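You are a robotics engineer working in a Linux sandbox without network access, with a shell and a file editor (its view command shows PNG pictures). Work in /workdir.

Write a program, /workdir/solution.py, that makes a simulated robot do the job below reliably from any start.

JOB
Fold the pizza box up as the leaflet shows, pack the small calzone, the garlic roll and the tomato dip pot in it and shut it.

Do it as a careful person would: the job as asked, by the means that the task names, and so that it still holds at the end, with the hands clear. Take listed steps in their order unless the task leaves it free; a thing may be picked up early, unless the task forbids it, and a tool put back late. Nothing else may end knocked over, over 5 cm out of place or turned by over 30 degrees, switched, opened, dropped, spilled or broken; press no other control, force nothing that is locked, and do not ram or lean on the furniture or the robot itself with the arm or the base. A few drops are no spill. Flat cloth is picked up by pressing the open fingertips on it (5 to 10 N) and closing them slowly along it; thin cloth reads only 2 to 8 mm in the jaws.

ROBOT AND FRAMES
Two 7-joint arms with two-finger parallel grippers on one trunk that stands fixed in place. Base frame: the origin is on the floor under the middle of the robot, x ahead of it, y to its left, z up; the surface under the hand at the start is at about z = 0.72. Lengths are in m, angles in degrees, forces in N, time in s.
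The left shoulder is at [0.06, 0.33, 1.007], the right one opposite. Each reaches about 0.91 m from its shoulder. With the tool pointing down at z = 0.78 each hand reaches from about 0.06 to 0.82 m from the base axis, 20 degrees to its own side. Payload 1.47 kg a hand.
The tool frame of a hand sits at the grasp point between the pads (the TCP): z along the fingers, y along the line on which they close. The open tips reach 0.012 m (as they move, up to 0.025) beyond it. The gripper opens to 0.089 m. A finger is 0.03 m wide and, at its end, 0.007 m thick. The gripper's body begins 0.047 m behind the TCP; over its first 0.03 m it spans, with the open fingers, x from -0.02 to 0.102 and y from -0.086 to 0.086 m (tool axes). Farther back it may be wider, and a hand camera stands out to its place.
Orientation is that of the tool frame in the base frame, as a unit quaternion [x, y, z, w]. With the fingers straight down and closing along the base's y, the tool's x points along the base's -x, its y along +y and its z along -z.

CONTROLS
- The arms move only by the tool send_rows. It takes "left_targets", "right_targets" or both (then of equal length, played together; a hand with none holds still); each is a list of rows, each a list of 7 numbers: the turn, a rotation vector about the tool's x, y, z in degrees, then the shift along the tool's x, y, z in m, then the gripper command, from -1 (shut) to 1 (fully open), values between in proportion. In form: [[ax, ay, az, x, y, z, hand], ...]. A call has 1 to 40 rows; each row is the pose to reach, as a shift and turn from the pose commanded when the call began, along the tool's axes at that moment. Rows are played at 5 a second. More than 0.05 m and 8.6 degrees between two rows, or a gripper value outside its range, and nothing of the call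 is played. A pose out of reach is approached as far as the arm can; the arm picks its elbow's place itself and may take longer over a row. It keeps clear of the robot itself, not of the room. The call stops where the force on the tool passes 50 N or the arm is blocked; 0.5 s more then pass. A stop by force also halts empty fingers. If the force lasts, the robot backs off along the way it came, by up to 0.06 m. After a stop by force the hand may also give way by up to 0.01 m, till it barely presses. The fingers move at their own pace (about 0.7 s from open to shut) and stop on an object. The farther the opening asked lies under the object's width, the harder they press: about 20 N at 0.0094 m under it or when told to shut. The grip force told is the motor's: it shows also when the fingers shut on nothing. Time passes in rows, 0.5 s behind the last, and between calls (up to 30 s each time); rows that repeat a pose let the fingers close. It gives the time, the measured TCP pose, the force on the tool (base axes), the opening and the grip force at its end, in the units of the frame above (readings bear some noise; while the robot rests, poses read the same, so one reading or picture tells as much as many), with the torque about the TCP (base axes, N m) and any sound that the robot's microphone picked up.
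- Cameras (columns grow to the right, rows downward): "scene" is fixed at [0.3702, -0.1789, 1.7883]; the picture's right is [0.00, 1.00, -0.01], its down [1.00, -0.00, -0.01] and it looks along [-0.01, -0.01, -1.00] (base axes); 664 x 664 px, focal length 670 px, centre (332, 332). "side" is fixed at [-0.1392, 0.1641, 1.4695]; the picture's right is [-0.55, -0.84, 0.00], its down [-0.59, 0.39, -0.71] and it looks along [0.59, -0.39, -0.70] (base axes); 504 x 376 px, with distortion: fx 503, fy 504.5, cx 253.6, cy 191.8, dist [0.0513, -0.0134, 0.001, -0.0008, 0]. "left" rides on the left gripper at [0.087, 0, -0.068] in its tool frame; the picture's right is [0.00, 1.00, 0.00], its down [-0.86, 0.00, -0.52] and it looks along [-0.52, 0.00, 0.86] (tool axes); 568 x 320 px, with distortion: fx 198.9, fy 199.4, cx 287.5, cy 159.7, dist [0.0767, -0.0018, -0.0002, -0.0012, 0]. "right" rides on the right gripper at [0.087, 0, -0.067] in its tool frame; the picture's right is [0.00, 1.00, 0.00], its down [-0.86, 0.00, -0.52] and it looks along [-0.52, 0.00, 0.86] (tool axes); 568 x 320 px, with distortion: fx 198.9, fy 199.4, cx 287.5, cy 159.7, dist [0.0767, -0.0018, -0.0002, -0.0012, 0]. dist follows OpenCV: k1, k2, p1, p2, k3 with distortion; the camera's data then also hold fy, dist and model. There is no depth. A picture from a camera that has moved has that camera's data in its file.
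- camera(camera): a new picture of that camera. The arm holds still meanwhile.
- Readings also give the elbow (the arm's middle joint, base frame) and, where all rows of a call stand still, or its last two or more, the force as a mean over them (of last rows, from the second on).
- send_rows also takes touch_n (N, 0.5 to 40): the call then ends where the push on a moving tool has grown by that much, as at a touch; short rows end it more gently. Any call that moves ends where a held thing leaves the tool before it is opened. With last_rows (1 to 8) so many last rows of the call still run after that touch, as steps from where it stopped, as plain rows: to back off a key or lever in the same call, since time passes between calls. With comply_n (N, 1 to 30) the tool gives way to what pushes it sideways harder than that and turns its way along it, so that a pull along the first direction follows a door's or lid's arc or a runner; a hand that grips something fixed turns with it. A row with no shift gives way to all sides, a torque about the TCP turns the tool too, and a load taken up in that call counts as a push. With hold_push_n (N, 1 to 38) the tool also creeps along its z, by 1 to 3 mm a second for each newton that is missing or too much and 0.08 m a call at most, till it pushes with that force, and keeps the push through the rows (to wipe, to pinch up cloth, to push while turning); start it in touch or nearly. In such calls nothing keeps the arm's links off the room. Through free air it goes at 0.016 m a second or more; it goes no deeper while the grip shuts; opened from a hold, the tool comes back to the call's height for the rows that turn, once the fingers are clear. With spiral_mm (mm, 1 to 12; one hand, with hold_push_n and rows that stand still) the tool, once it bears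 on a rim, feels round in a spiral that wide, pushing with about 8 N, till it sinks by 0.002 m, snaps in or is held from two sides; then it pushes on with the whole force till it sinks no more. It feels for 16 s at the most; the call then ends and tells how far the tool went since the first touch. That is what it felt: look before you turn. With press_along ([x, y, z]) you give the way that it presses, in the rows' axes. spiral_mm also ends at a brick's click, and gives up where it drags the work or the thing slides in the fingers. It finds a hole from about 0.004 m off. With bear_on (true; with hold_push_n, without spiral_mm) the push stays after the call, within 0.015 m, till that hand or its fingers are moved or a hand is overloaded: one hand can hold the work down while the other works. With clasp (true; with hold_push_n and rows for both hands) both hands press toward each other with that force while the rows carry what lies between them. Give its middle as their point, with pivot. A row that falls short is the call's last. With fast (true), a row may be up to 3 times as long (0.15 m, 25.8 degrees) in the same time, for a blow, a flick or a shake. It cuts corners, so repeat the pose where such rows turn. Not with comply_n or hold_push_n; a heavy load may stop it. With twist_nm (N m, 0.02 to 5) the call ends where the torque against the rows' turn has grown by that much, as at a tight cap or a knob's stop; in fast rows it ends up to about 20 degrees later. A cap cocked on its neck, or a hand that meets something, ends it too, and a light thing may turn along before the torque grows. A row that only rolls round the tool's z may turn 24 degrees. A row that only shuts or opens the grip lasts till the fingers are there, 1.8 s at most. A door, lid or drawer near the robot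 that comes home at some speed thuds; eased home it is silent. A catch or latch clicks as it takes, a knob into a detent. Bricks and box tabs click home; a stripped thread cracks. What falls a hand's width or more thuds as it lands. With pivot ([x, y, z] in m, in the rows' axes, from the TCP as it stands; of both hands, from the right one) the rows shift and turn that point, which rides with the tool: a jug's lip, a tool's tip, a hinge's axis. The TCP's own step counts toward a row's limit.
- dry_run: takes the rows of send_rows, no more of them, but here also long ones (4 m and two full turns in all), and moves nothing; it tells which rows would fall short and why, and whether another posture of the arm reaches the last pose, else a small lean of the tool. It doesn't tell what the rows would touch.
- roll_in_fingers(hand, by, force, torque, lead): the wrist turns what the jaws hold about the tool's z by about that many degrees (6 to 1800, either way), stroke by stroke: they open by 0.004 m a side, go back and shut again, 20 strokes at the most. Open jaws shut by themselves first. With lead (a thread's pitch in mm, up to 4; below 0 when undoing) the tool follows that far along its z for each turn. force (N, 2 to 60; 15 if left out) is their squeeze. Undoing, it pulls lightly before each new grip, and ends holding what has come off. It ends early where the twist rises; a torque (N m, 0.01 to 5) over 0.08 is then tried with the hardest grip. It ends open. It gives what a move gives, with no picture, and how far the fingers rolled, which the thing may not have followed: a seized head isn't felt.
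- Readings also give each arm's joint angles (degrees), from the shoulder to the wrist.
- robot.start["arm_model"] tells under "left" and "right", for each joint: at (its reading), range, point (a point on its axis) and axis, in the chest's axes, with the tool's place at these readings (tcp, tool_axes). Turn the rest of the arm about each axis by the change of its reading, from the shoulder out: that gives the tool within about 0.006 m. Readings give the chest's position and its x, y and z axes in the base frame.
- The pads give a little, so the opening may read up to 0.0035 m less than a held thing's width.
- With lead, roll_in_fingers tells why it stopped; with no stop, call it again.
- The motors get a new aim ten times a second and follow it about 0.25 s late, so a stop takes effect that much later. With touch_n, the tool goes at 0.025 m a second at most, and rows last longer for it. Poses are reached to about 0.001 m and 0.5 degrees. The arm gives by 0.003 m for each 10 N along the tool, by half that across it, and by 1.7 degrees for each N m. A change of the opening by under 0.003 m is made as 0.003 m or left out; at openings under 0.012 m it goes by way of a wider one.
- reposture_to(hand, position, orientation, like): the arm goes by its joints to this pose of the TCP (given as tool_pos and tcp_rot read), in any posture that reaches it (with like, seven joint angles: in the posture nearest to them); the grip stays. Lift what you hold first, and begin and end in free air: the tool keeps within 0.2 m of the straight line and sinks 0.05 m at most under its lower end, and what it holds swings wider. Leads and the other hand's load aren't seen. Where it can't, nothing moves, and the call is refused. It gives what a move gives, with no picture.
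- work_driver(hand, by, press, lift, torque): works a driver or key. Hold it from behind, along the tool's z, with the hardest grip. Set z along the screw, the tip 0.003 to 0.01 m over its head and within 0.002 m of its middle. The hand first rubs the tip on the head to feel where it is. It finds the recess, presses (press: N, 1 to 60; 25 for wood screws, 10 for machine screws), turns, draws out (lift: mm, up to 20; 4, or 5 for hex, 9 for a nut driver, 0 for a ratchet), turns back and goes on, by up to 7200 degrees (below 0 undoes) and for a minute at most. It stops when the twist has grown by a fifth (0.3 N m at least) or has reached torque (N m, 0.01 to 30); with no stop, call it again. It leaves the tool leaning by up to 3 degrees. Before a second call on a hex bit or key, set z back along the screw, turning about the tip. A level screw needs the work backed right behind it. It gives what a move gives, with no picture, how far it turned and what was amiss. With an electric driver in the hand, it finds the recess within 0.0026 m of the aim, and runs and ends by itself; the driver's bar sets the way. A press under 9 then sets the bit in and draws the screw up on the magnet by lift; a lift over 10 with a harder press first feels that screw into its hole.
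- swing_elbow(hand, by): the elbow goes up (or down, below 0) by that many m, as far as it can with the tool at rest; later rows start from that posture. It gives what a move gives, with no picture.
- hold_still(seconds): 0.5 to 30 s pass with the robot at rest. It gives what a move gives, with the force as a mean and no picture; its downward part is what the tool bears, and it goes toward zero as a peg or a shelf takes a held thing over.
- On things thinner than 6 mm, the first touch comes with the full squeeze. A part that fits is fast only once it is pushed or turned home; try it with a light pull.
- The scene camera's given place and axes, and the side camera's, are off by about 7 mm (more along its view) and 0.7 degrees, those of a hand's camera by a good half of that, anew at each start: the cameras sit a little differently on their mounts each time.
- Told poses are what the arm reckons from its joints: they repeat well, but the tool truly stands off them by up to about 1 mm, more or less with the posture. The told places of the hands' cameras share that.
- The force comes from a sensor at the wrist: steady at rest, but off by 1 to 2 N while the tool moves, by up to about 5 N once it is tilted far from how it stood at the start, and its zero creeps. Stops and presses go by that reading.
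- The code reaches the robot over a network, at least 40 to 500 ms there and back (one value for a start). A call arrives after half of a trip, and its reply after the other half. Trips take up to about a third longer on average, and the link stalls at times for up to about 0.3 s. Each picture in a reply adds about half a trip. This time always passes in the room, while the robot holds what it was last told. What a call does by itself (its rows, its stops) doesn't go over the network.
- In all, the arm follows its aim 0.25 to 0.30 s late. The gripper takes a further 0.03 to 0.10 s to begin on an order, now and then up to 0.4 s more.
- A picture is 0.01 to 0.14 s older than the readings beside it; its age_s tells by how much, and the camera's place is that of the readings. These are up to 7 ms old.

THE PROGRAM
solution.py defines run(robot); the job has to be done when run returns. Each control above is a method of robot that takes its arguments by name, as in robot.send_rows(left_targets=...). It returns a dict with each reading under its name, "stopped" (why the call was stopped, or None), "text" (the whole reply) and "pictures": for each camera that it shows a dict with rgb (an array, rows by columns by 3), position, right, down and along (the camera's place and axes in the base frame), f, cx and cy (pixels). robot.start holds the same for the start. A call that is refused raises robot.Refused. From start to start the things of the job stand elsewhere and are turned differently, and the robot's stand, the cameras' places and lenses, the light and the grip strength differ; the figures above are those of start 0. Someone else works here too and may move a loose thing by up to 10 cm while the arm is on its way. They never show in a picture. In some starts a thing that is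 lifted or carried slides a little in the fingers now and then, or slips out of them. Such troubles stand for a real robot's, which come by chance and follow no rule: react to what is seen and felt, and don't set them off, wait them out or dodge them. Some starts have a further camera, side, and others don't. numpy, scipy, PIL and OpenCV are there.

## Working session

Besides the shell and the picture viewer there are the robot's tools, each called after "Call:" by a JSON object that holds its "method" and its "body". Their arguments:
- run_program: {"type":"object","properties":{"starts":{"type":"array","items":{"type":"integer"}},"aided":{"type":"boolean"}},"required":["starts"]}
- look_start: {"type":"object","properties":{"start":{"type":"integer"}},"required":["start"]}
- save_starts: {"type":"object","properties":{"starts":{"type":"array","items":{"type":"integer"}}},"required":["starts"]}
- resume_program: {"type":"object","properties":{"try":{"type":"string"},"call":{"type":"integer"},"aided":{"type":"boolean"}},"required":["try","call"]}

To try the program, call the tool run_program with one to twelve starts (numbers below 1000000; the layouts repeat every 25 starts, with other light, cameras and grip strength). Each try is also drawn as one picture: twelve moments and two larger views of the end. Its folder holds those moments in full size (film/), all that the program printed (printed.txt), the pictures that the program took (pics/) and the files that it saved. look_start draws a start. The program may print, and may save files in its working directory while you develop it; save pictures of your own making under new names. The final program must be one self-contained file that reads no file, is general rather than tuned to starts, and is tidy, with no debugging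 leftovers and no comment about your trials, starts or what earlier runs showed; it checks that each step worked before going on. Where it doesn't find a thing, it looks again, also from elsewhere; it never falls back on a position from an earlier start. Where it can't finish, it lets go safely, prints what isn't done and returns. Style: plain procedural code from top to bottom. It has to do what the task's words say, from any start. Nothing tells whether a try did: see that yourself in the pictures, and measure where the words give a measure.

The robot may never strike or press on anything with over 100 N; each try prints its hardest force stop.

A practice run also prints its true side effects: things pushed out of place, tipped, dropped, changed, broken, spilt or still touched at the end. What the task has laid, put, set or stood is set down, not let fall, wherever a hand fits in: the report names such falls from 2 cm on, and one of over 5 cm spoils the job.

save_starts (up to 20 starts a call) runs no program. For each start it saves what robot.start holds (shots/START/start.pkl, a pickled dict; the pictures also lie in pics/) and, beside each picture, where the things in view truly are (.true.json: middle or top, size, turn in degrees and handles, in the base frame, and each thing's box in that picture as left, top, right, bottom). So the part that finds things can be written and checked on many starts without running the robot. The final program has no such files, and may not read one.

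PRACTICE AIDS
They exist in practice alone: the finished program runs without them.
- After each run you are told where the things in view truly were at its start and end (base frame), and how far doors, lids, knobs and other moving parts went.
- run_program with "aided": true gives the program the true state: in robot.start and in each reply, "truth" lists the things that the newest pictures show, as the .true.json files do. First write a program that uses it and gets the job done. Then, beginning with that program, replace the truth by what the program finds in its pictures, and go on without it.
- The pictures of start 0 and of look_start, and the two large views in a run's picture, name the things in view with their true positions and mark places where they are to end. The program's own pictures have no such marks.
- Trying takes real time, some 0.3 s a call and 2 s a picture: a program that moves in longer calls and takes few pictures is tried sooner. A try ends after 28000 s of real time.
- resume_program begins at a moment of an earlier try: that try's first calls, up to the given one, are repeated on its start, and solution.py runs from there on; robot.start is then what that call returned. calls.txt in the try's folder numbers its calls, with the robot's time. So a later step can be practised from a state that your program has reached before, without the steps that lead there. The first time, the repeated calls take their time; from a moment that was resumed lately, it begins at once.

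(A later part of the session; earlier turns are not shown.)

View /workdir/dev/m1.png

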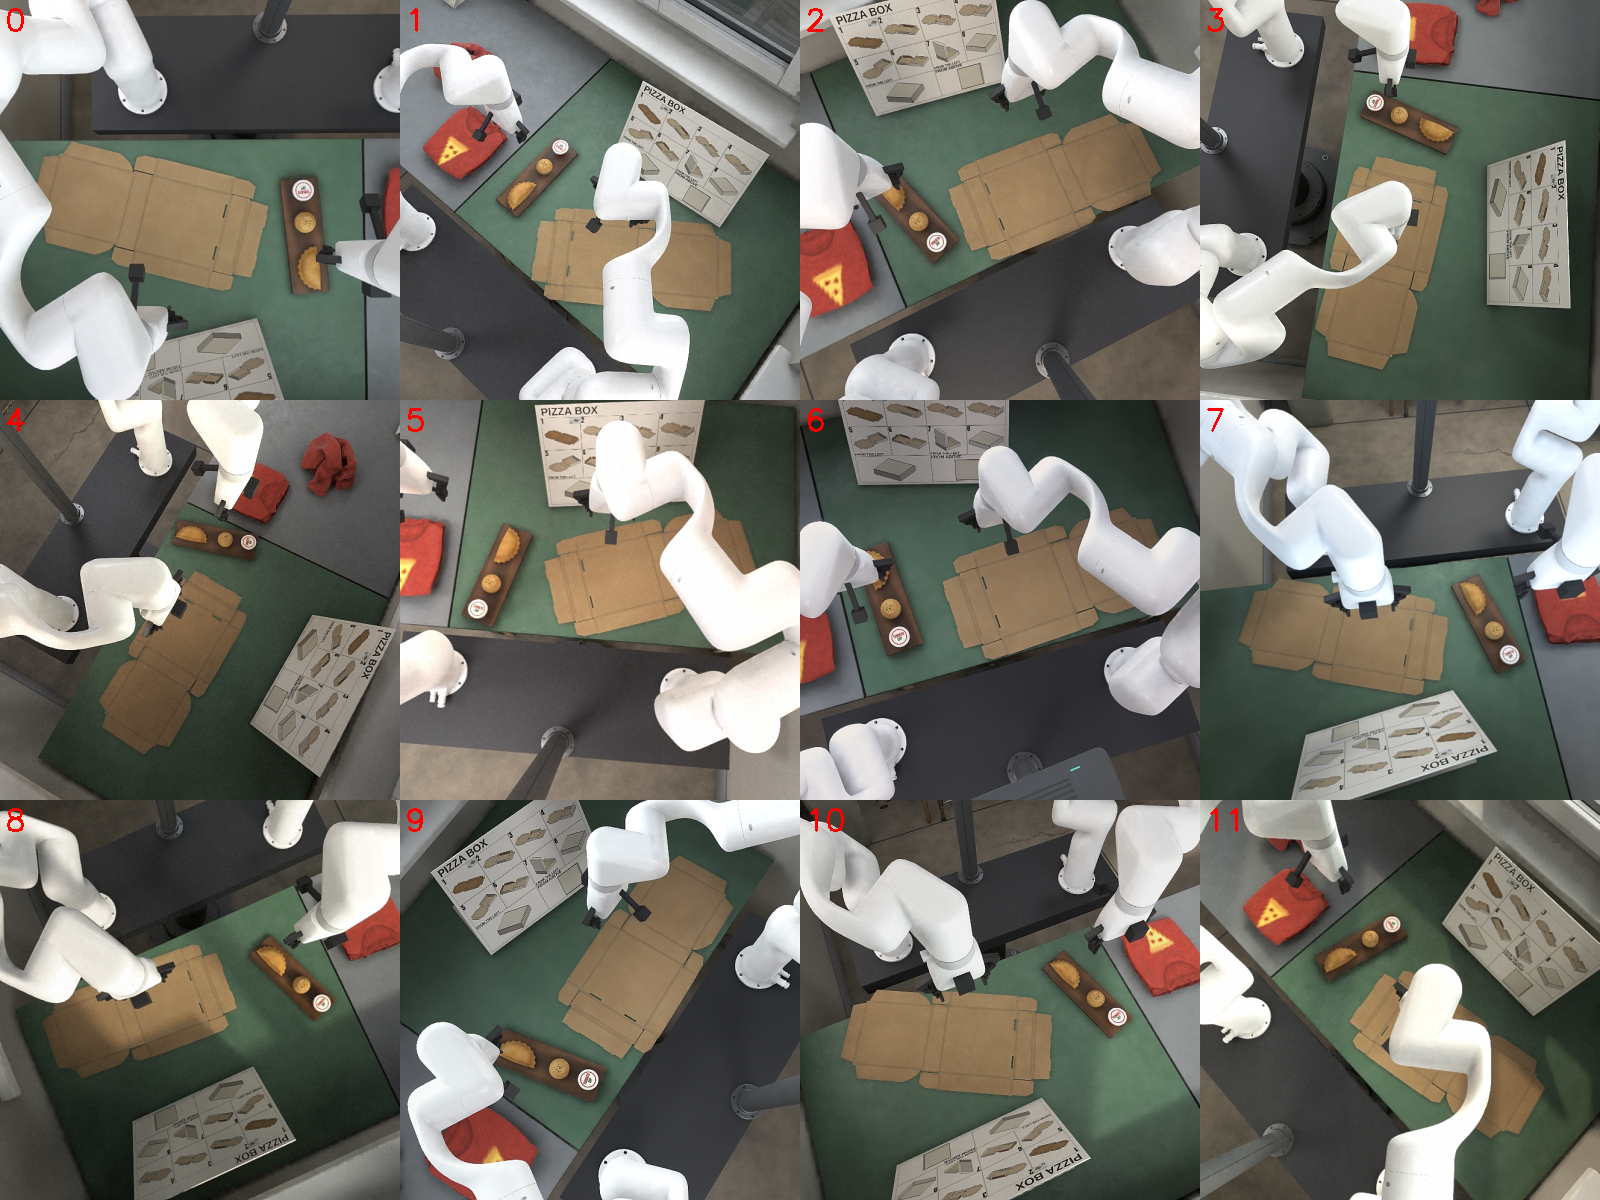

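View /workdir/dev/m2.png

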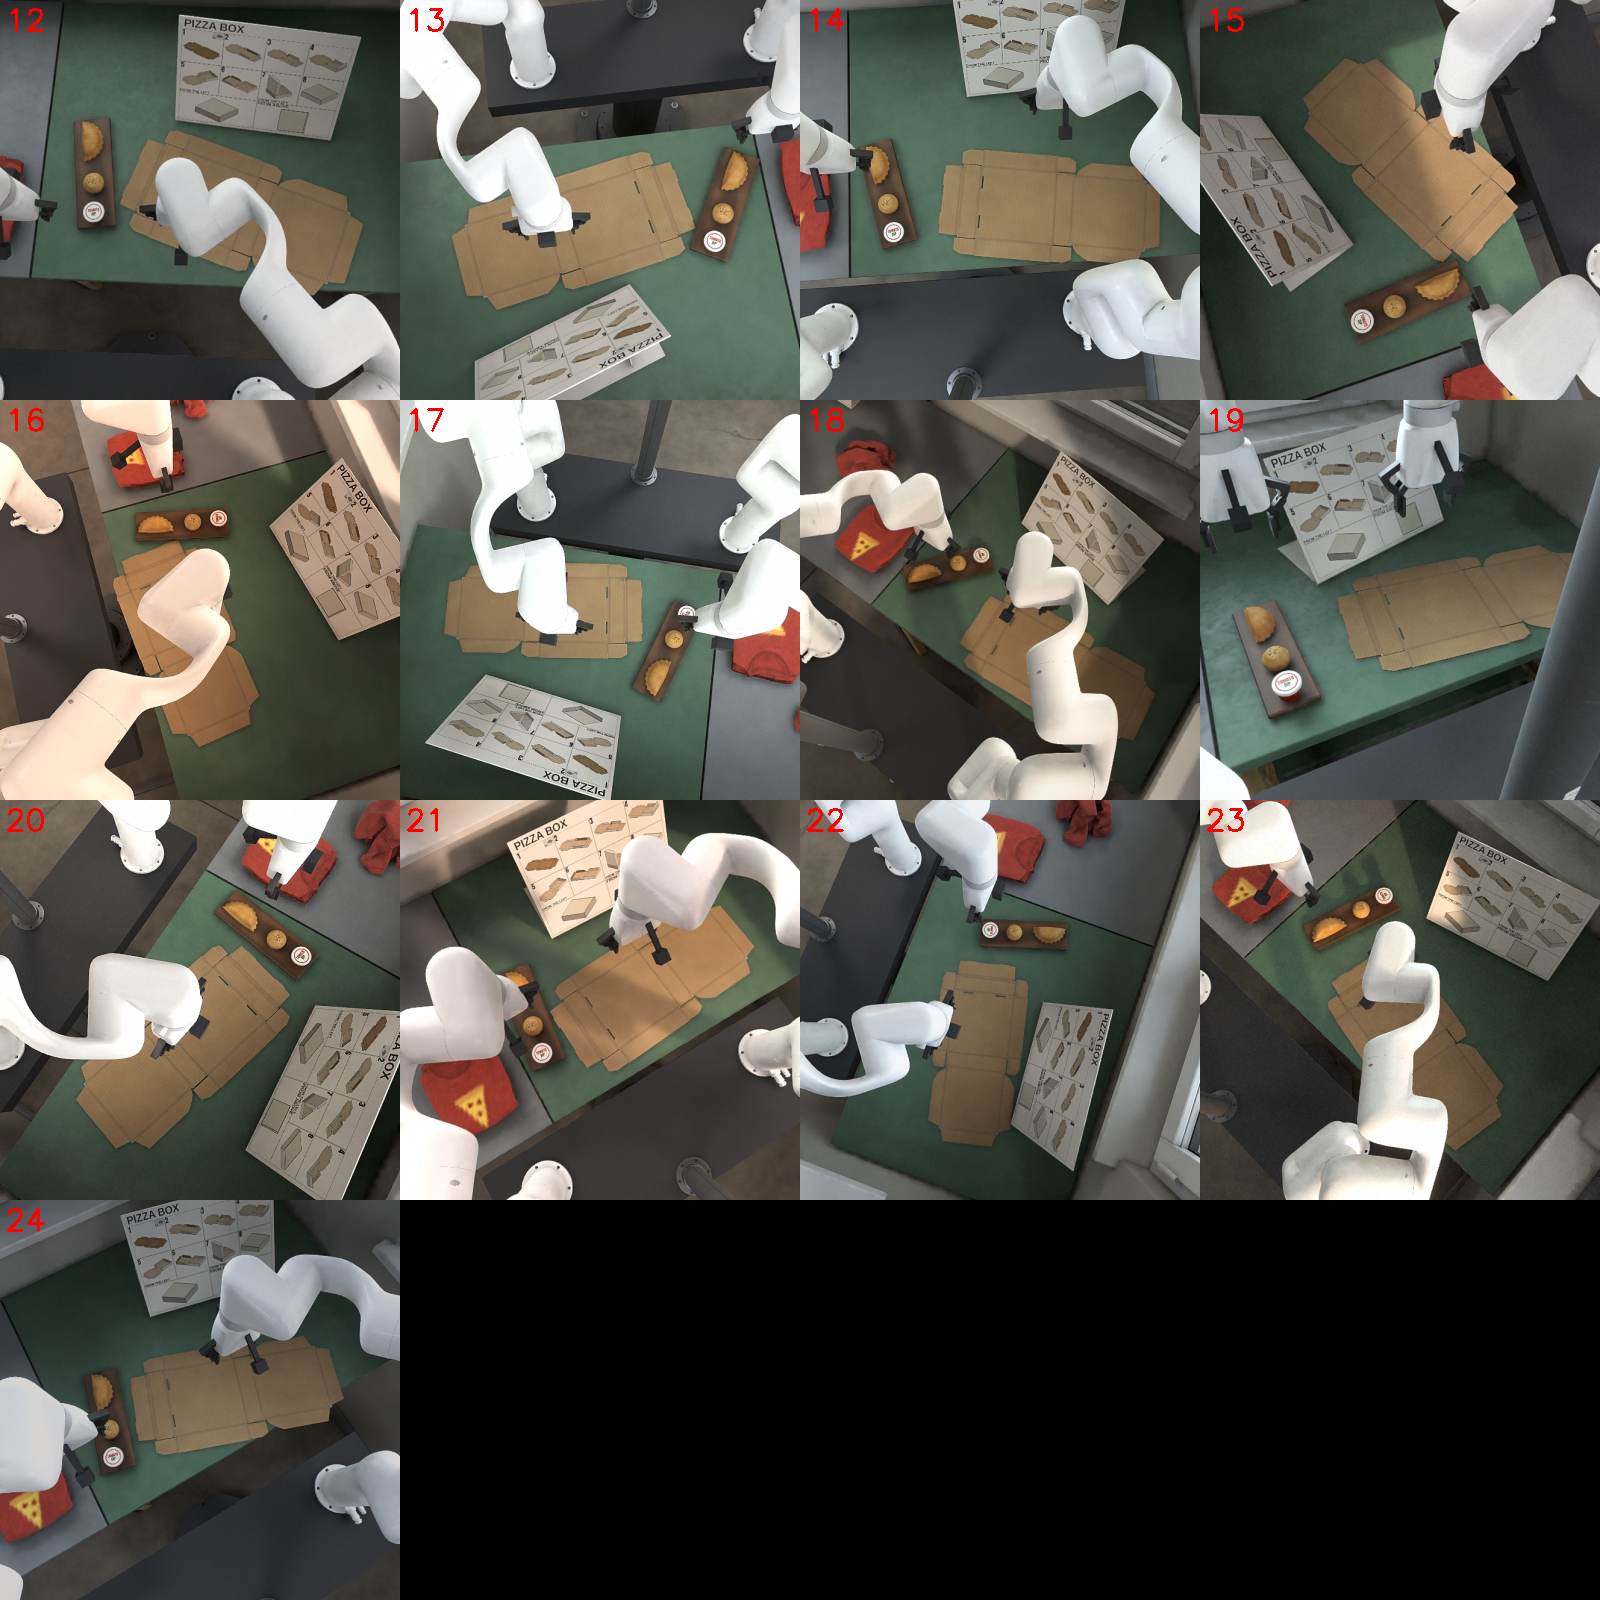

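```bash
cd /workdir
cat > solution.py <<'E'
import numpy as np, pickle
from scipy.spatial.transform import Rotation as Rot
def run(robot):
    st={'r':robot.start}
    def pose(h):
        r=st['r']; return np.array(r[h+'_tool_pos']),Rot.from_quat(r[h+'_tcp_rot'])
    def go(h,p,R,g=1):
        p0,R0=pose(h)
        d=R0.inv().apply(np.array(p)-p0); rv=(R0.inv()*R).as_rotvec(degrees=True)
        n=int(max(np.linalg.norm(d)/0.04,np.linalg.norm(rv)/7.5))+1
        rows=[list(rv*(i+1)/n)+list(d*(i+1)/n)+[g] for i in range(n)]
        st['r']=robot.send_rows(**{h+'_targets':rows})
        print(st['r']['text'], list(st['r'].keys()), list(st['r'].get('pictures',{})))
    D=Rot.from_quat([0,1,0,0])
    # leaflet at 0.797,-0.219, facing yaw 166
    Z=Rot.from_euler('z',-14,degrees=True)
    c=np.array([0.797,-0.219,0.853])
    R=Z*Rot.from_euler('y',-25,degrees=True)*D
    go('left',[0.35,0.35,1.05],D)
    for (s,dz,back) in [(0,0.12,0.2),(0.1,0.12,0.12),(-0.1,0.12,0.12),(0.0,0.08,0.13)]:
        go('right',c+Z.apply([-back,s,dz]),R)
        robot.camera(camera='right')
    go('right',[0.40,-0.23,0.95],Z*Rot.from_euler('y',25,degrees=True)*D)
    robot.camera(camera='right')
    go('right',[0.39,-0.10,0.83],Z*Rot.from_euler('y',25,degrees=True)*D)
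    robot.camera(camera='right')
    go('right',[0.33,-0.4,0.86],Z*Rot.from_euler('y',25,degrees=True)*D)
    robot.camera(camera='right')
    go('right',[0.35,-0.55,1.15],D)
    r=robot.camera(camera='scene')
    print(r['text'], list(r.keys()))
    print([a for a in dir(robot) if not a.startswith('_')])
E
```

```text
(no output)
```

Call:
{"method": "run_program", "body": {"starts": [0], "aided": true}}

```text
start 0: the program ran to its end; ended at 21 s after 17 calls; force stops 0; side effects: none; picture: runs/003_start0/film.png
truly, at the start (base frame, m): pizza box middle [0.404, -0.229, 0.721], turned 166.0 degrees; small calzone middle [0.524, 0.097, 0.748], turned -84.0 degrees; pizza box inside top [0.404, -0.231, 0.723], turned 166.0 degrees; garlic roll middle [0.405, 0.086, 0.748], turned 96.0 degrees; tomato dip pot middle [0.323, 0.078, 0.748], turned -84.0 degrees; pizza box left side middle [0.526, -0.26, 0.721], turned to 0.0 degrees (shut 90.0, open 0.0); serving board middle [0.44, 0.089, 0.726], turned -84.0 degrees; box leaflet middle [0.797, -0.219, 0.853], turned -76.0 degrees; pizza box left back ear middle [0.494, -0.387, 0.721], turned to 0.0 degrees (shut 90.0, open 0.0); pizza box left front ear middle [0.559, -0.132, 0.721], turned to -0.0 degrees (shut 90.0, open 0.0); pizza box inner wall middle [0.45, -0.05, 0.721], turned to 0.0 degrees (shut 90.0, open 0.0); pizza box back wall middle [0.372, -0.356, 0.721], turned to 0.0 degrees (shut 90.0, open 0.0); pizza box wall top middle [0.444, -0.076, 0.721], turned to -0.0 degrees (shut 90.0, open 0.0); pizza box front wall middle [0.437, -0.103, 0.721], turned to -0.0 degrees (shut 90.0, open 0.0); pizza box right front ear middle [0.316, -0.07, 0.721], turned to -0.0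 degrees (shut 90.0, open 0.0); pizza box left lid wing middle [0.453, -0.51, 0.721], turned to 0.0 degrees (shut 90.0, open 0.0)
truly, at the end (base frame, m): pizza box middle [0.404, -0.229, 0.721], turned 166.0 degrees; small calzone middle [0.524, 0.097, 0.748], turned -84.0 degrees; pizza box inside top [0.404, -0.231, 0.723], turned 166.0 degrees; garlic roll middle [0.405, 0.086, 0.748], turned 96.0 degrees; tomato dip pot middle [0.323, 0.078, 0.748], turned -84.0 degrees; folded red t-shirt middle [0.38, 0.392, 0.751], turned -89.0 degrees; folded red t-shirt middle [0.388, 0.397, 0.73], turned -91.0 degrees; serving board middle [0.44, 0.089, 0.726], turned -84.0 degrees; pizza box lid flap middle [0.311, -0.595, 0.721], turned to 0.0 degrees (shut 90.0, open 0.0); pizza box lid middle [0.341, -0.478, 0.721], turned to 0.0 degrees (shut 90.0, open 0.0); pizza box left lid wing middle [0.453, -0.51, 0.721], turned to 0.0 degrees (shut 90.0, open 0.0)
truly, parts that move: pizza box left side turns from 90 (shut) to 0 (open) degrees: 0 at the start, 0 to 0 on the way, 0 at the end; pizza box left back ear turns from 90 (shut) to 0 (open) degrees: 0 at the start, 0 to 0 on the way, 0 at the end; pizza box left front ear turns from 90 (shut) to 0 (open) degrees: -0 at the start, -0 to -0 on the way, -0 at the end; pizza box inner wall turns from 90 (shut) to 0 (open) degrees: 0 at the start, 0 to 0 on the way, 0 at the end; pizza box back wall turns from 90 (shut) to 0 (open) degrees: 0 at the start, 0 to 0 on the way, 0 at the end; pizza box wall top turns from 90 (shut) to 0 (open) degrees: -0 at the start, -0 to -0 on the way, -0 at the end; pizza box front wall turns from 90 (shut) to 0 (open) degrees: -0 at the start, -0 to -0 on the way, -0 at the end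; pizza box right front ear turns from 90 (shut) to 0 (open) degrees: -0 at the start, -0 to -0 on the way, -0 at the end
tures'] []
time_s: 18.3
left_tool_pos: [0.3499, 0.3497, 1.0501]
left_tcp_rot: [0.0, 1.0, 0.0, 0.0]
left_ft_force: [-0.2, 0.1, 0.0]
left_ft_torque: [-0.02, -0.04, 0.01]
left_width: 0.0888
left_finger_force: 0.1
left_joint angles: [24.5, -40.5, -20.1, 135.6, -13.0, 83.3, -169.5]
left_elbow: [-0.0712, 0.4099, 1.2621]
right_tool_pos: [0.3298, -0.3993, 0.8584]
right_tcp_rot: [0.12, 0.969, 0.029, -0.215]
right_ft_force: [0.1, 0.1, 0.4]
right_ft_torque: [-0.02, 0.01, 0.01]
right_width: 0.0888
right_finger_force: 0.1
right_joint angles: [71.4, -46.6, -79.8, 139.1, -36.5, 84.0, -144.7]
right_elbow: [0.043, -0.5419, 1.2151]
right joints allow a turn about the tool's z of: [350.0, -60.0]
chest position: [-0.0001, -0.0001, 1.007]
chest axes: [[1.0, 0.0, 0.0], [0.0, 1.0, 0.0], [0.0, 0.0, 1.0]] ['stopped', 'text', 'time_s', 'left_tool_pos', 'left_tcp_rot', 'left_ft_force', 'left_ft_torque', 'left_width', 'left_finger_force', 'left_joint angles', 'left_elbow', 'right_tool_pos', 'right_tcp_rot', 'right_ft_force', 'right_ft_torque', 'right_width', 'right_finger_force', 'right_joint angles', 'right_elbow', "right joints allow a turn about the tool's z of", 'chest position', 'chest axes', 'truth', 'pictures'] []
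time_s: 20.8
left_tool_pos: [0.3499, 0.3497, 1.0501]
left_tcp_rot: [0.0, 1.0, 0.0, 0.0]
left_ft_force: [-0.2, 0.1, -0.2]
left_ft_torque: [-0.02, -0.04, 0.0]
left_width: 0.0888
left_finger_force: 0.1
left_joint angles: [24.5, -40.5, -20.1, 135.6, -13.0, 83.3, -169.5]
left_elbow: [-0.0712, 0.4099, 1.2621]
right_tool_pos: [0.351, -0.5494, 1.1507]
right_tcp_rot: [-0.002, 1.0, 0.0, 0.002]
right_ft_force: [-0.7, -0.3, 0.7]
right_ft_torque: [0.05, -0.09, -0.01]
right_width: 0.0888
right_finger_force: 0.0
right_joint angles: [66.5, -61.1, -46.3, 101.3, -46.9, 119.8, -168.6]
right_elbow: [0.0002, -0.5638, 1.1809]
right joints allow a turn about the tool's z of: [360.0, -30.0]
chest position: [-0.0001, -0.0001, 1.007]
chest axes: [[1.0, 0.0, 0.0], [0.0, 1.0, -0.0001], [0.0, 0.0001, 1.0]] ['stopped', 'text', 'time_s', 'left_tool_pos', 'left_tcp_rot', 'left_ft_force', 'left_ft_torque', 'left_width', 'left_finger_force', 'left_joint angles', 'left_elbow', 'right_tool_pos', 'right_tcp_rot', 'right_ft_force', 'right_ft_torque', 'right_width', 'right_finger_force', 'right_joint angles', 'right_elbow', "right joints allow a turn about the tool's z of", 'chest position', 'chest axes', 'truth', 'pictures'] []
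taken ['stopped', 'text', 'taken', 'truth', 'pictures']
['Refused', 'start']
```

```bash
cd /workdir; ls runs runs/003_start0 runs/003_start0/*/; cat runs/003_start0/calls.txt; python3 -c "
import cv2,glob
f=sorted(glob.glob('runs/003_start0/pics/*right.png'));print(f)
ims=[cv2.resize(cv2.imread(x),None,fx=1.6,fy=1.6,interpolation=cv2.INTER_CUBIC) for x in f[-7:-3]]
import numpy as np
cv2.imwrite('dev/a.png',np.vstack([np.hstack(ims[:2]),np.hstack(ims[2:])]))
"
```

```text
runs:
003_start0

runs/003_start0:
calls.txt
film
film.png
pics
printed.txt
solution.py

runs/003_start0/film/:
00_0s.png
01_0s.png
02_7s.png
03_7s.png
04_14s.png
05_14s.png
06_21s.png
07_21s.png
08_21s.png
09_21s.png
10_21s.png
11_21s.png

runs/003_start0/pics/:
000_left.json
000_left.png
000_right.json
000_right.png
000_scene.json
000_scene.png
000_side.json
000_side.png
003_right.json
003_right.png
006_right.json
006_right.png
008_right.json
008_right.png
010_right.json
010_right.png
013_right.json
013_right.png
015_right.json
015_right.png
017_right.json
017_right.png
020_scene.json
020_scene.png
1 2.2 s send_rows
2 4.4 s send_rows
3 4.4 s camera
4 6.7 s send_rows
5 6.7 s camera
6 9.4 s send_rows
7 9.4 s camera
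8 11.4 s send_rows
9 11.5 s camera
10 13.6 s send_rows
11 13.6 s camera
12 15.2 s send_rows
13 15.3 s camera
14 18.3 s send_rows
15 18.4 s camera
16 20.8 s send_rows
17 20.9 s camera
['runs/003_start0/pics/000_right.png', 'runs/003_start0/pics/003_right.png', 'runs/003_start0/pics/006_right.png', 'runs/003_start0/pics/008_right.png', 'runs/003_start0/pics/010_right.png', 'runs/003_start0/pics/013_right.png', 'runs/003_start0/pics/015_right.png', 'runs/003_start0/pics/017_right.png']
```

View /workdir/dev/a.png

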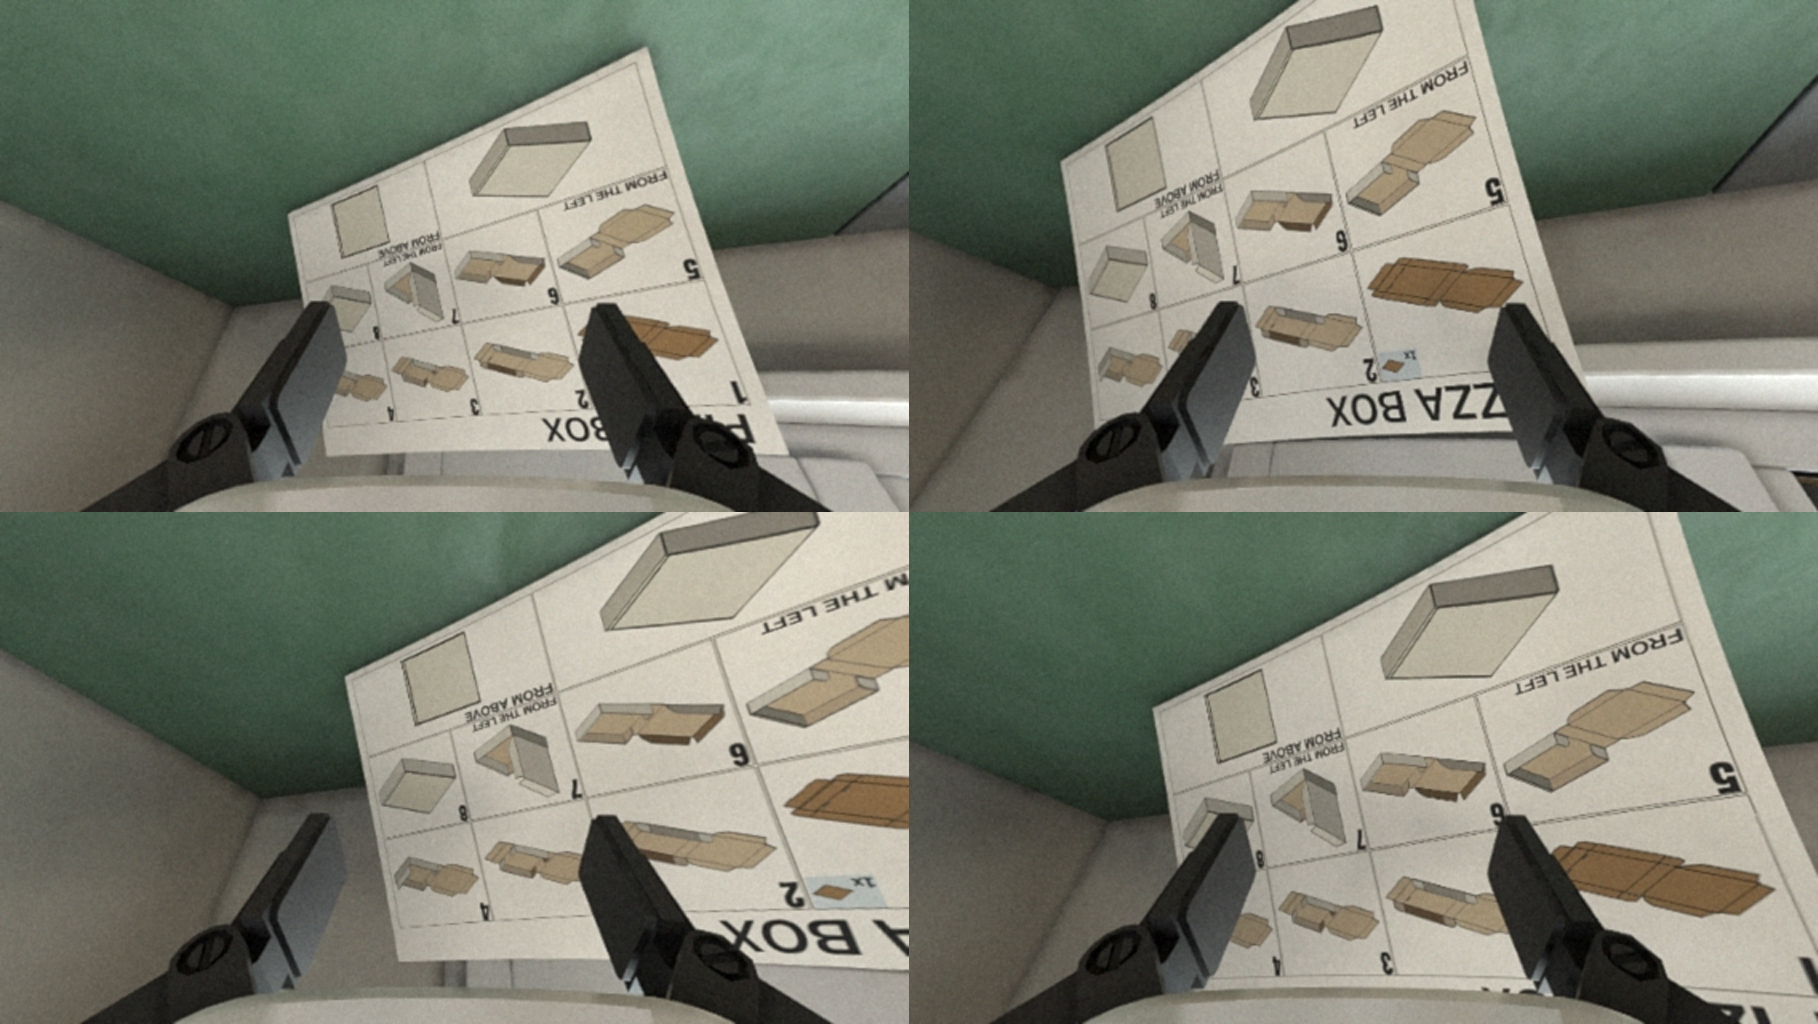

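```bash
cd /workdir; cat > solution.py <<'E'
import numpy as np, pickle
from scipy.spatial.transform import Rotation as Rot
def run(robot):
    st={'r':robot.start}
    def pose(h):
        r=st['r']; return np.array(r[h+'_tool_pos']),Rot.from_quat(r[h+'_tcp_rot'])
    def go(h,p,R,g=1):
        p0,R0=pose(h)
        d=R0.inv().apply(np.array(p)-p0); rv=(R0.inv()*R).as_rotvec(degrees=True)
        n=int(max(np.linalg.norm(d)/0.04,np.linalg.norm(rv)/7.5))+1
        rows=[list(rv*(i+1)/n)+list(d*(i+1)/n)+[g] for i in range(n)]
        st['r']=robot.send_rows(**{h+'_targets':rows})
        print(np.round(p,3),st['r'][h+'_tool_pos'],st['r']['stopped'])
    D=Rot.from_quat([0,1,0,0])
    Z=Rot.from_euler('z',14,degrees=True)
    c=np.array([0.797,-0.219,0.853])
    R=Z*Rot.from_euler('y',-50,degrees=True)*D
    up=Z.apply([np.cos(np.radians(56)),0,np.sin(np.radians(56))]); n=Z.apply([-np.sin(np.radians(56)),0,np.cos(np.radians(56))]); side=Z.apply([0,1,0])
    go('left',[0.35,0.45,1.05],D)
    for v,ss in [(0.07,[0.15,0.05,-0.05,-0.15]),(-0.01,[-0.15,-0.05,0.05,0.15])]:
      for s in ss:
        go('right',c+up*(v+0.075)+side*s+n*0.055,R)
        robot.camera(camera='right')
E
```

```text
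(no output)
```

Call:
{"method": "run_program", "body": {"starts": [0]}}

```text
start 0: the program ran to its end; ended at 16 s after 17 calls; force stops 0; side effects: none; picture: runs/004_start0/film.png
truly, at the start (base frame, m): pizza box middle [0.404, -0.229, 0.721], turned 166.0 degrees; small calzone middle [0.524, 0.097, 0.748], turned -84.0 degrees; pizza box inside top [0.404, -0.231, 0.723], turned 166.0 degrees; garlic roll middle [0.405, 0.086, 0.748], turned 96.0 degrees; tomato dip pot middle [0.323, 0.078, 0.748], turned -84.0 degrees; pizza box left side middle [0.526, -0.26, 0.721], turned to 0.0 degrees (shut 90.0, open 0.0); serving board middle [0.44, 0.089, 0.726], turned -84.0 degrees; box leaflet middle [0.797, -0.219, 0.853], turned -76.0 degrees; pizza box left back ear middle [0.494, -0.387, 0.721], turned to 0.0 degrees (shut 90.0, open 0.0); pizza box left front ear middle [0.559, -0.132, 0.721], turned to -0.0 degrees (shut 90.0, open 0.0); pizza box inner wall middle [0.45, -0.05, 0.721], turned to 0.0 degrees (shut 90.0, open 0.0); pizza box back wall middle [0.372, -0.356, 0.721], turned to 0.0 degrees (shut 90.0, open 0.0); pizza box wall top middle [0.444, -0.076, 0.721], turned to -0.0 degrees (shut 90.0, open 0.0); pizza box front wall middle [0.437, -0.103, 0.721], turned to -0.0 degrees (shut 90.0, open 0.0); pizza box right front ear middle [0.316, -0.07, 0.721], turned to -0.0 degrees (shut 90.0, open 0.0); pizza box left lid wing middle [0.453, -0.51, 0.721], turned to 0.0 degrees (shut 90.0, open 0.0)
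truly, at the end (base frame, m): pizza box middle [0.404, -0.229, 0.721], turned 166.0 degrees; small calzone middle [0.524, 0.097, 0.748], turned -84.0 degrees; pizza box inside top [0.404, -0.231, 0.723], turned 166.0 degrees; garlic roll middle [0.405, 0.086, 0.748], turned 96.0 degrees; tomato dip pot middle [0.323, 0.078, 0.748], turned -84.0 degrees; box leaflet middle [0.797, -0.219, 0.853], turned -76.0 degrees; pizza box left front ear middle [0.559, -0.132, 0.721], turned to -0.0 degrees (shut 90.0, open 0.0); folded red t-shirt middle [0.38, 0.392, 0.751], turned -89.0 degrees; folded red t-shirt middle [0.388, 0.397, 0.73], turned -91.0 degrees; pizza box left side middle [0.526, -0.26, 0.721], turned to 0.0 degrees (shut 90.0, open 0.0); pizza box inner wall middle [0.45, -0.05, 0.721], turned to 0.0 degrees (shut 90.0, open 0.0); pizza box wall top middle [0.444, -0.076, 0.721], turned to -0.0 degrees (shut 90.0, open 0.0); pizza box front wall middle [0.437, -0.103, 0.721], turned to -0.0 degrees (shut 90.0, open 0.0); serving board middle [0.44, 0.089, 0.726], turned -84.0 degrees; red t-shirt middle [0.591, 0.619, 0.755], its own corners (two of the hem, then the upper outer ends) [[0.567, 0.679, 0.721], [0.614, 0.628, 0.721], [0.581, 0.511, 0.721], [0.552, 0.594, 0.721]], the middle of its top edge [0.569, 0.603, 0.796], 17% lying open
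truly, parts that move: pizza box left side turns from 90 (shut) to 0 (open) degrees: 0 at the start, 0 to 0 on the way, 0 at the end; pizza box left back ear turns from 90 (shut) to 0 (open) degrees: 0 at the start, 0 to 0 on the way, 0 at the end; pizza box left front ear turns from 90 (shut) to 0 (open) degrees: -0 at the start, -0 to -0 on the way, -0 at the end; pizza box inner wall turns from 90 (shut) to 0 (open) degrees: 0 at the start, 0 to 0 on the way, 0 at the end; pizza box back wall turns from 90 (shut) to 0 (open) degrees: 0 at the start, 0 to 0 on the way, 0 at the end; pizza box wall top turns from 90 (shut) to 0 (open) degrees: -0 at the start, -0 to -0 on the way, -0 at the end; pizza box front wall turns from 90 (shut) to 0 (open) degrees: -0 at the start, -0 to -0 on the way, -0 at the end; pizza box right front ear turns from 90 (shut) to 0 (open) degrees: -0 at the start, -0 to -0 on the way, -0 at the end
[0.35 0.45 1.05] [0.3501, 0.45, 1.0497] None
[ 0.795 -0.065  1.004] [0.7952, -0.0649, 1.0046] None
[ 0.819 -0.162  1.004] [0.8194, -0.1617, 1.0035] None
[ 0.844 -0.259  1.004] [0.8435, -0.2578, 1.0044] None
[ 0.868 -0.356  1.004] [0.8681, -0.3555, 1.0041] None
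[ 0.824 -0.367  0.938] [0.824, -0.3669, 0.9374] None
[ 0.8   -0.27   0.938] [0.8012, -0.2712, 0.9371] None
[ 0.776 -0.173  0.938] [0.7762, -0.1729, 0.9384] None
[ 0.752 -0.076  0.938] [0.7506, -0.0763, 0.938] None
```

```bash
cd /workdir; python3 -c "
import cv2,glob
f=sorted(glob.glob('runs/004_start0/pics/*right.png'))[1:]
ims=[cv2.resize(cv2.imread(x)[:220,134:434][::-1,::-1],None,fx=1.6,fy=1.6,interpolation=cv2.INTER_CUBIC) for x in f]
import numpy as np
cv2.imwrite('dev/a.png',np.vstack([np.hstack(ims[:4]),np.hstack(ims[4:][::-1])]))
"
```

```text
(no output)
```

View /workdir/dev/a.png

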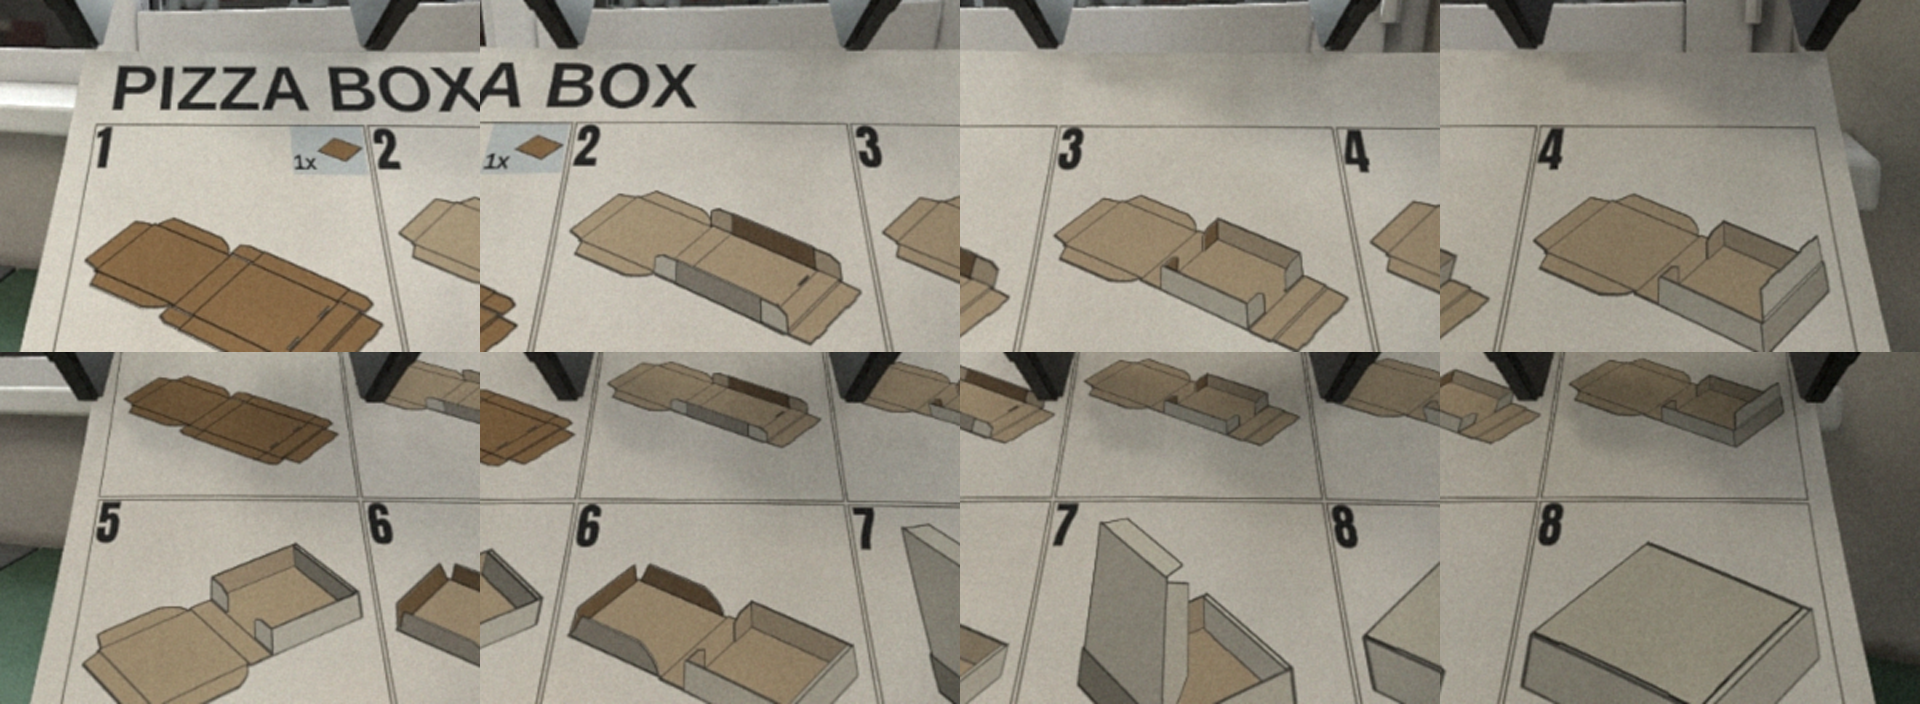

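```bash
cd /workdir
cat > dev/parts.py <<'E'
import json,glob,numpy as np,collections
P=collections.defaultdict(list)
for s in range(25):
    T={}
    for f in glob.glob(f'shots/{s}/pics/*.true.json'):
        for t in json.load(open(f))['things']: T[t['name']]=t
    b=T['pizza box'];c=np.array(b['centre']);a=np.radians(b['yaw']-180)
    R=np.array([[np.cos(a),-np.sin(a),0],[np.sin(a),np.cos(a),0],[0,0,1]])
    for n,t in T.items():
        if 'moves' in t:
            P[n].append(np.r_[(t['centre']-c)@R,(t['pivot']-c)@R,np.array(t['axis'])@R,((t['handles'][0]-c)@R if 'handles' in t else [0,0,0])])
    o=lambda n:np.round(((T[n]['centre']-c)@R)[:2],3).tolist()+[round((T[n]['yaw']-b['yaw']+90)%180)] if n in T else None
    print(s,b['centre'][:2],(b['yaw'])%360-180,'board',o('serving board'),'leaf',o('box leaflet'), T['box leaflet']['centre'][:2] if 'box leaflet' in T else '')
np.set_printoptions(suppress=True,precision=4,linewidth=200)
for n,v in P.items(): print(n,len(v),np.mean(v,0)[[0,1,3,4,6,7,9,10]])
E
python3 dev/parts.py
cat > dev/rect.py <<'E'
import json,cv2,numpy as np
def load(p):
    c=json.load(open(p+'.json')); c['rgb']=cv2.imread(p+'.png')[:,:,::-1]; return c
def proj(c,P):
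    d=P-np.array(c['position']); z=d@np.array(c['along']); x=d@np.array(c['right'])/z; y=d@np.array(c['down'])/z
    if 'dist' in c:
        k1,k2,p1,p2,k3=c['dist']; r=x*x+y*y; k=1+k1*r+k2*r*r+k3*r**3
        x,y=x*k+2*p1*x*y+p2*(r+2*x*x), y*k+p1*(r+2*y*y)+2*p2*x*y
    return np.stack([c['f']*x+c['cx'],c.get('fy',c['f'])*y+c['cy']],-1)
def rect(c,ctr,yaw,xr,yr,res,z=0.723):
    xs=np.arange(xr[1],xr[0],-res); ys=np.arange(yr[1],yr[0],-res)
    X,Y=np.meshgrid(xs,ys,indexing='ij'); a=np.radians(yaw)
    P=np.stack([ctr[0]+X*np.cos(a)-Y*np.sin(a),ctr[1]+X*np.sin(a)+Y*np.cos(a),X*0+z],-1)
    uv=proj(c,P).astype(np.float32)
    return cv2.remap(np.ascontiguousarray(c['rgb']),uv[...,0]-.5,uv[...,1]-.5,cv2.INTER_CUBIC)
if __name__=='__main__':
    ims=[rect(load('runs/003_start0/pics/'+n),[0.404,-0.229],-14.2,(-.17,.17),(-.42,.23),.0004) for n in ['013_right','015_right','017_right']]
    im=ims[0].copy(); im[:,:600]=ims[1][:,:600]; im[:,750:]=ims[2][:,750:]
    cv2.imwrite('dev/a.png',im[:,:,::-1])
E
python3 dev/rect.py
```

```text
0 [0.404, -0.229] -14.0 board [-0.042, 0.317, 20] leaf [0.379, 0.105, 28] [0.797, -0.219]
1 [0.381, -0.164] 35.0 board [0.252, 0.238, 145] leaf None 
2 [0.329, -0.142] -4.0 board [0.067, 0.328, 21] leaf None 
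3 [0.468, -0.197] -7.0 board [-0.024, 0.342, 169] leaf None 
4 [0.474, -0.188] -3.0 board [-0.091, 0.345, 19] leaf None 
5 [0.377, -0.135] 18.0 board [0.087, 0.348, 145] leaf [0.314, -0.065, 169] [0.696, -0.1]
6 [0.343, -0.137] 3.0 board [0.101, 0.359, 1] leaf None 
7 [0.402, -0.208] -17.0 board [-0.102, 0.326, 33] leaf None 
8 [0.417, -0.244] -4.0 board [0.066, 0.408, 24] leaf None 
9 [0.331, -0.115] 2.0 board [0.061, 0.327, 11] leaf [0.395, -0.073, 162] [0.728, -0.174]
10 [0.458, -0.191] -28.0 board [-0.18, 0.31, 45] leaf None 
11 [0.407, -0.069] 11.0 board [0.125, 0.324, 157] leaf None 
12 [0.559, -0.191] -19.0 board [-0.042, 0.303, 27] leaf None 
13 [0.508, -0.178] 11.0 board [0.058, 0.305, 141] leaf [0.304, -0.197, 8] [0.844, -0.313]
14 [0.354, -0.168] -9.0 board [0.0, 0.363, 22] leaf [0.439, -0.018, 11] [0.785, -0.254]
15 [0.403, -0.017] 28.0 board [0.264, 0.165, 157] leaf None 
16 [0.372, -0.083] 5.0 board [0.127, 0.25, 161] leaf None 
17 [0.382, -0.148] 9.0 board [0.124, 0.285, 153] leaf [0.351, -0.087, 164] [0.742, -0.179]
18 [0.411, -0.223] 5.0 board [0.113, 0.383, 136] leaf None 
19 [0.435, -0.202] -7.0 board [-0.03, 0.364, 10] leaf None 
20 [0.485, 0.022] -15.0 board [-0.072, 0.281, 5] leaf None 
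21 [0.375, -0.103] 4.0 board [0.117, 0.259, 168] leaf None 
22 [0.514, -0.112] 14.0 board [0.114, 0.323, 4] leaf None 
23 [0.416, -0.182] -12.0 board [0.072, 0.353, 174] leaf None 
24 [0.466, -0.155] -20.0 board [-0.019, 0.284, 5] leaf None 
pizza box left side 25 [ 0.1257 -0.      0.1016  0.      0.0008 -1.0007  0.      0.    ]
pizza box left back ear 21 [ 0.1254 -0.1303  0.1262 -0.1032 -1.0007 -0.0005  0.1158 -0.1506]
pizza box left front ear 18 [0.1257 0.1323 0.1263 0.1032 1.001  0.0003 0.1159 0.1553]
pizza box inner wall 23 [-0.      0.1851 -0.0001  0.1613  1.0008  0.0008 -0.      0.2007]
pizza box back wall 25 [ 0.0001 -0.1307 -0.     -0.1065 -1.0007 -0.0008  0.      0.    ]
pizza box wall top 23 [0.0001 0.1582 0.0002 0.1547 1.0009 0.0007 0.     0.    ]
pizza box front wall 23 [-0.0001  0.1307 -0.0001  0.1066  1.001   0.0015  0.      0.    ]
pizza box right front ear 16 [-0.1255  0.1324 -0.1261  0.1031  1.0004  0.0004 -0.1212  0.1552]
pizza box left lid wing 6 [ 0.1165 -0.2594  0.0975 -0.2563  0.0009 -1.0007  0.1295 -0.2702]
pizza box right side 19 [-0.1256 -0.0001 -0.1014 -0.0001 -0.0005  1.0004  0.      0.    ]
pizza box right back ear 18 [-0.1254 -0.1303 -0.1262 -0.1033 -1.0002 -0.0009 -0.1212 -0.1508]
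pizza box lid 4 [ 0.0006 -0.2563  0.0001 -0.1545 -1.0011 -0.001   0.      0.    ]
pizza box right lid wing 2 [-0.1155 -0.2598 -0.0962 -0.2569 -0.0025  1.0008 -0.1286 -0.2709]
```

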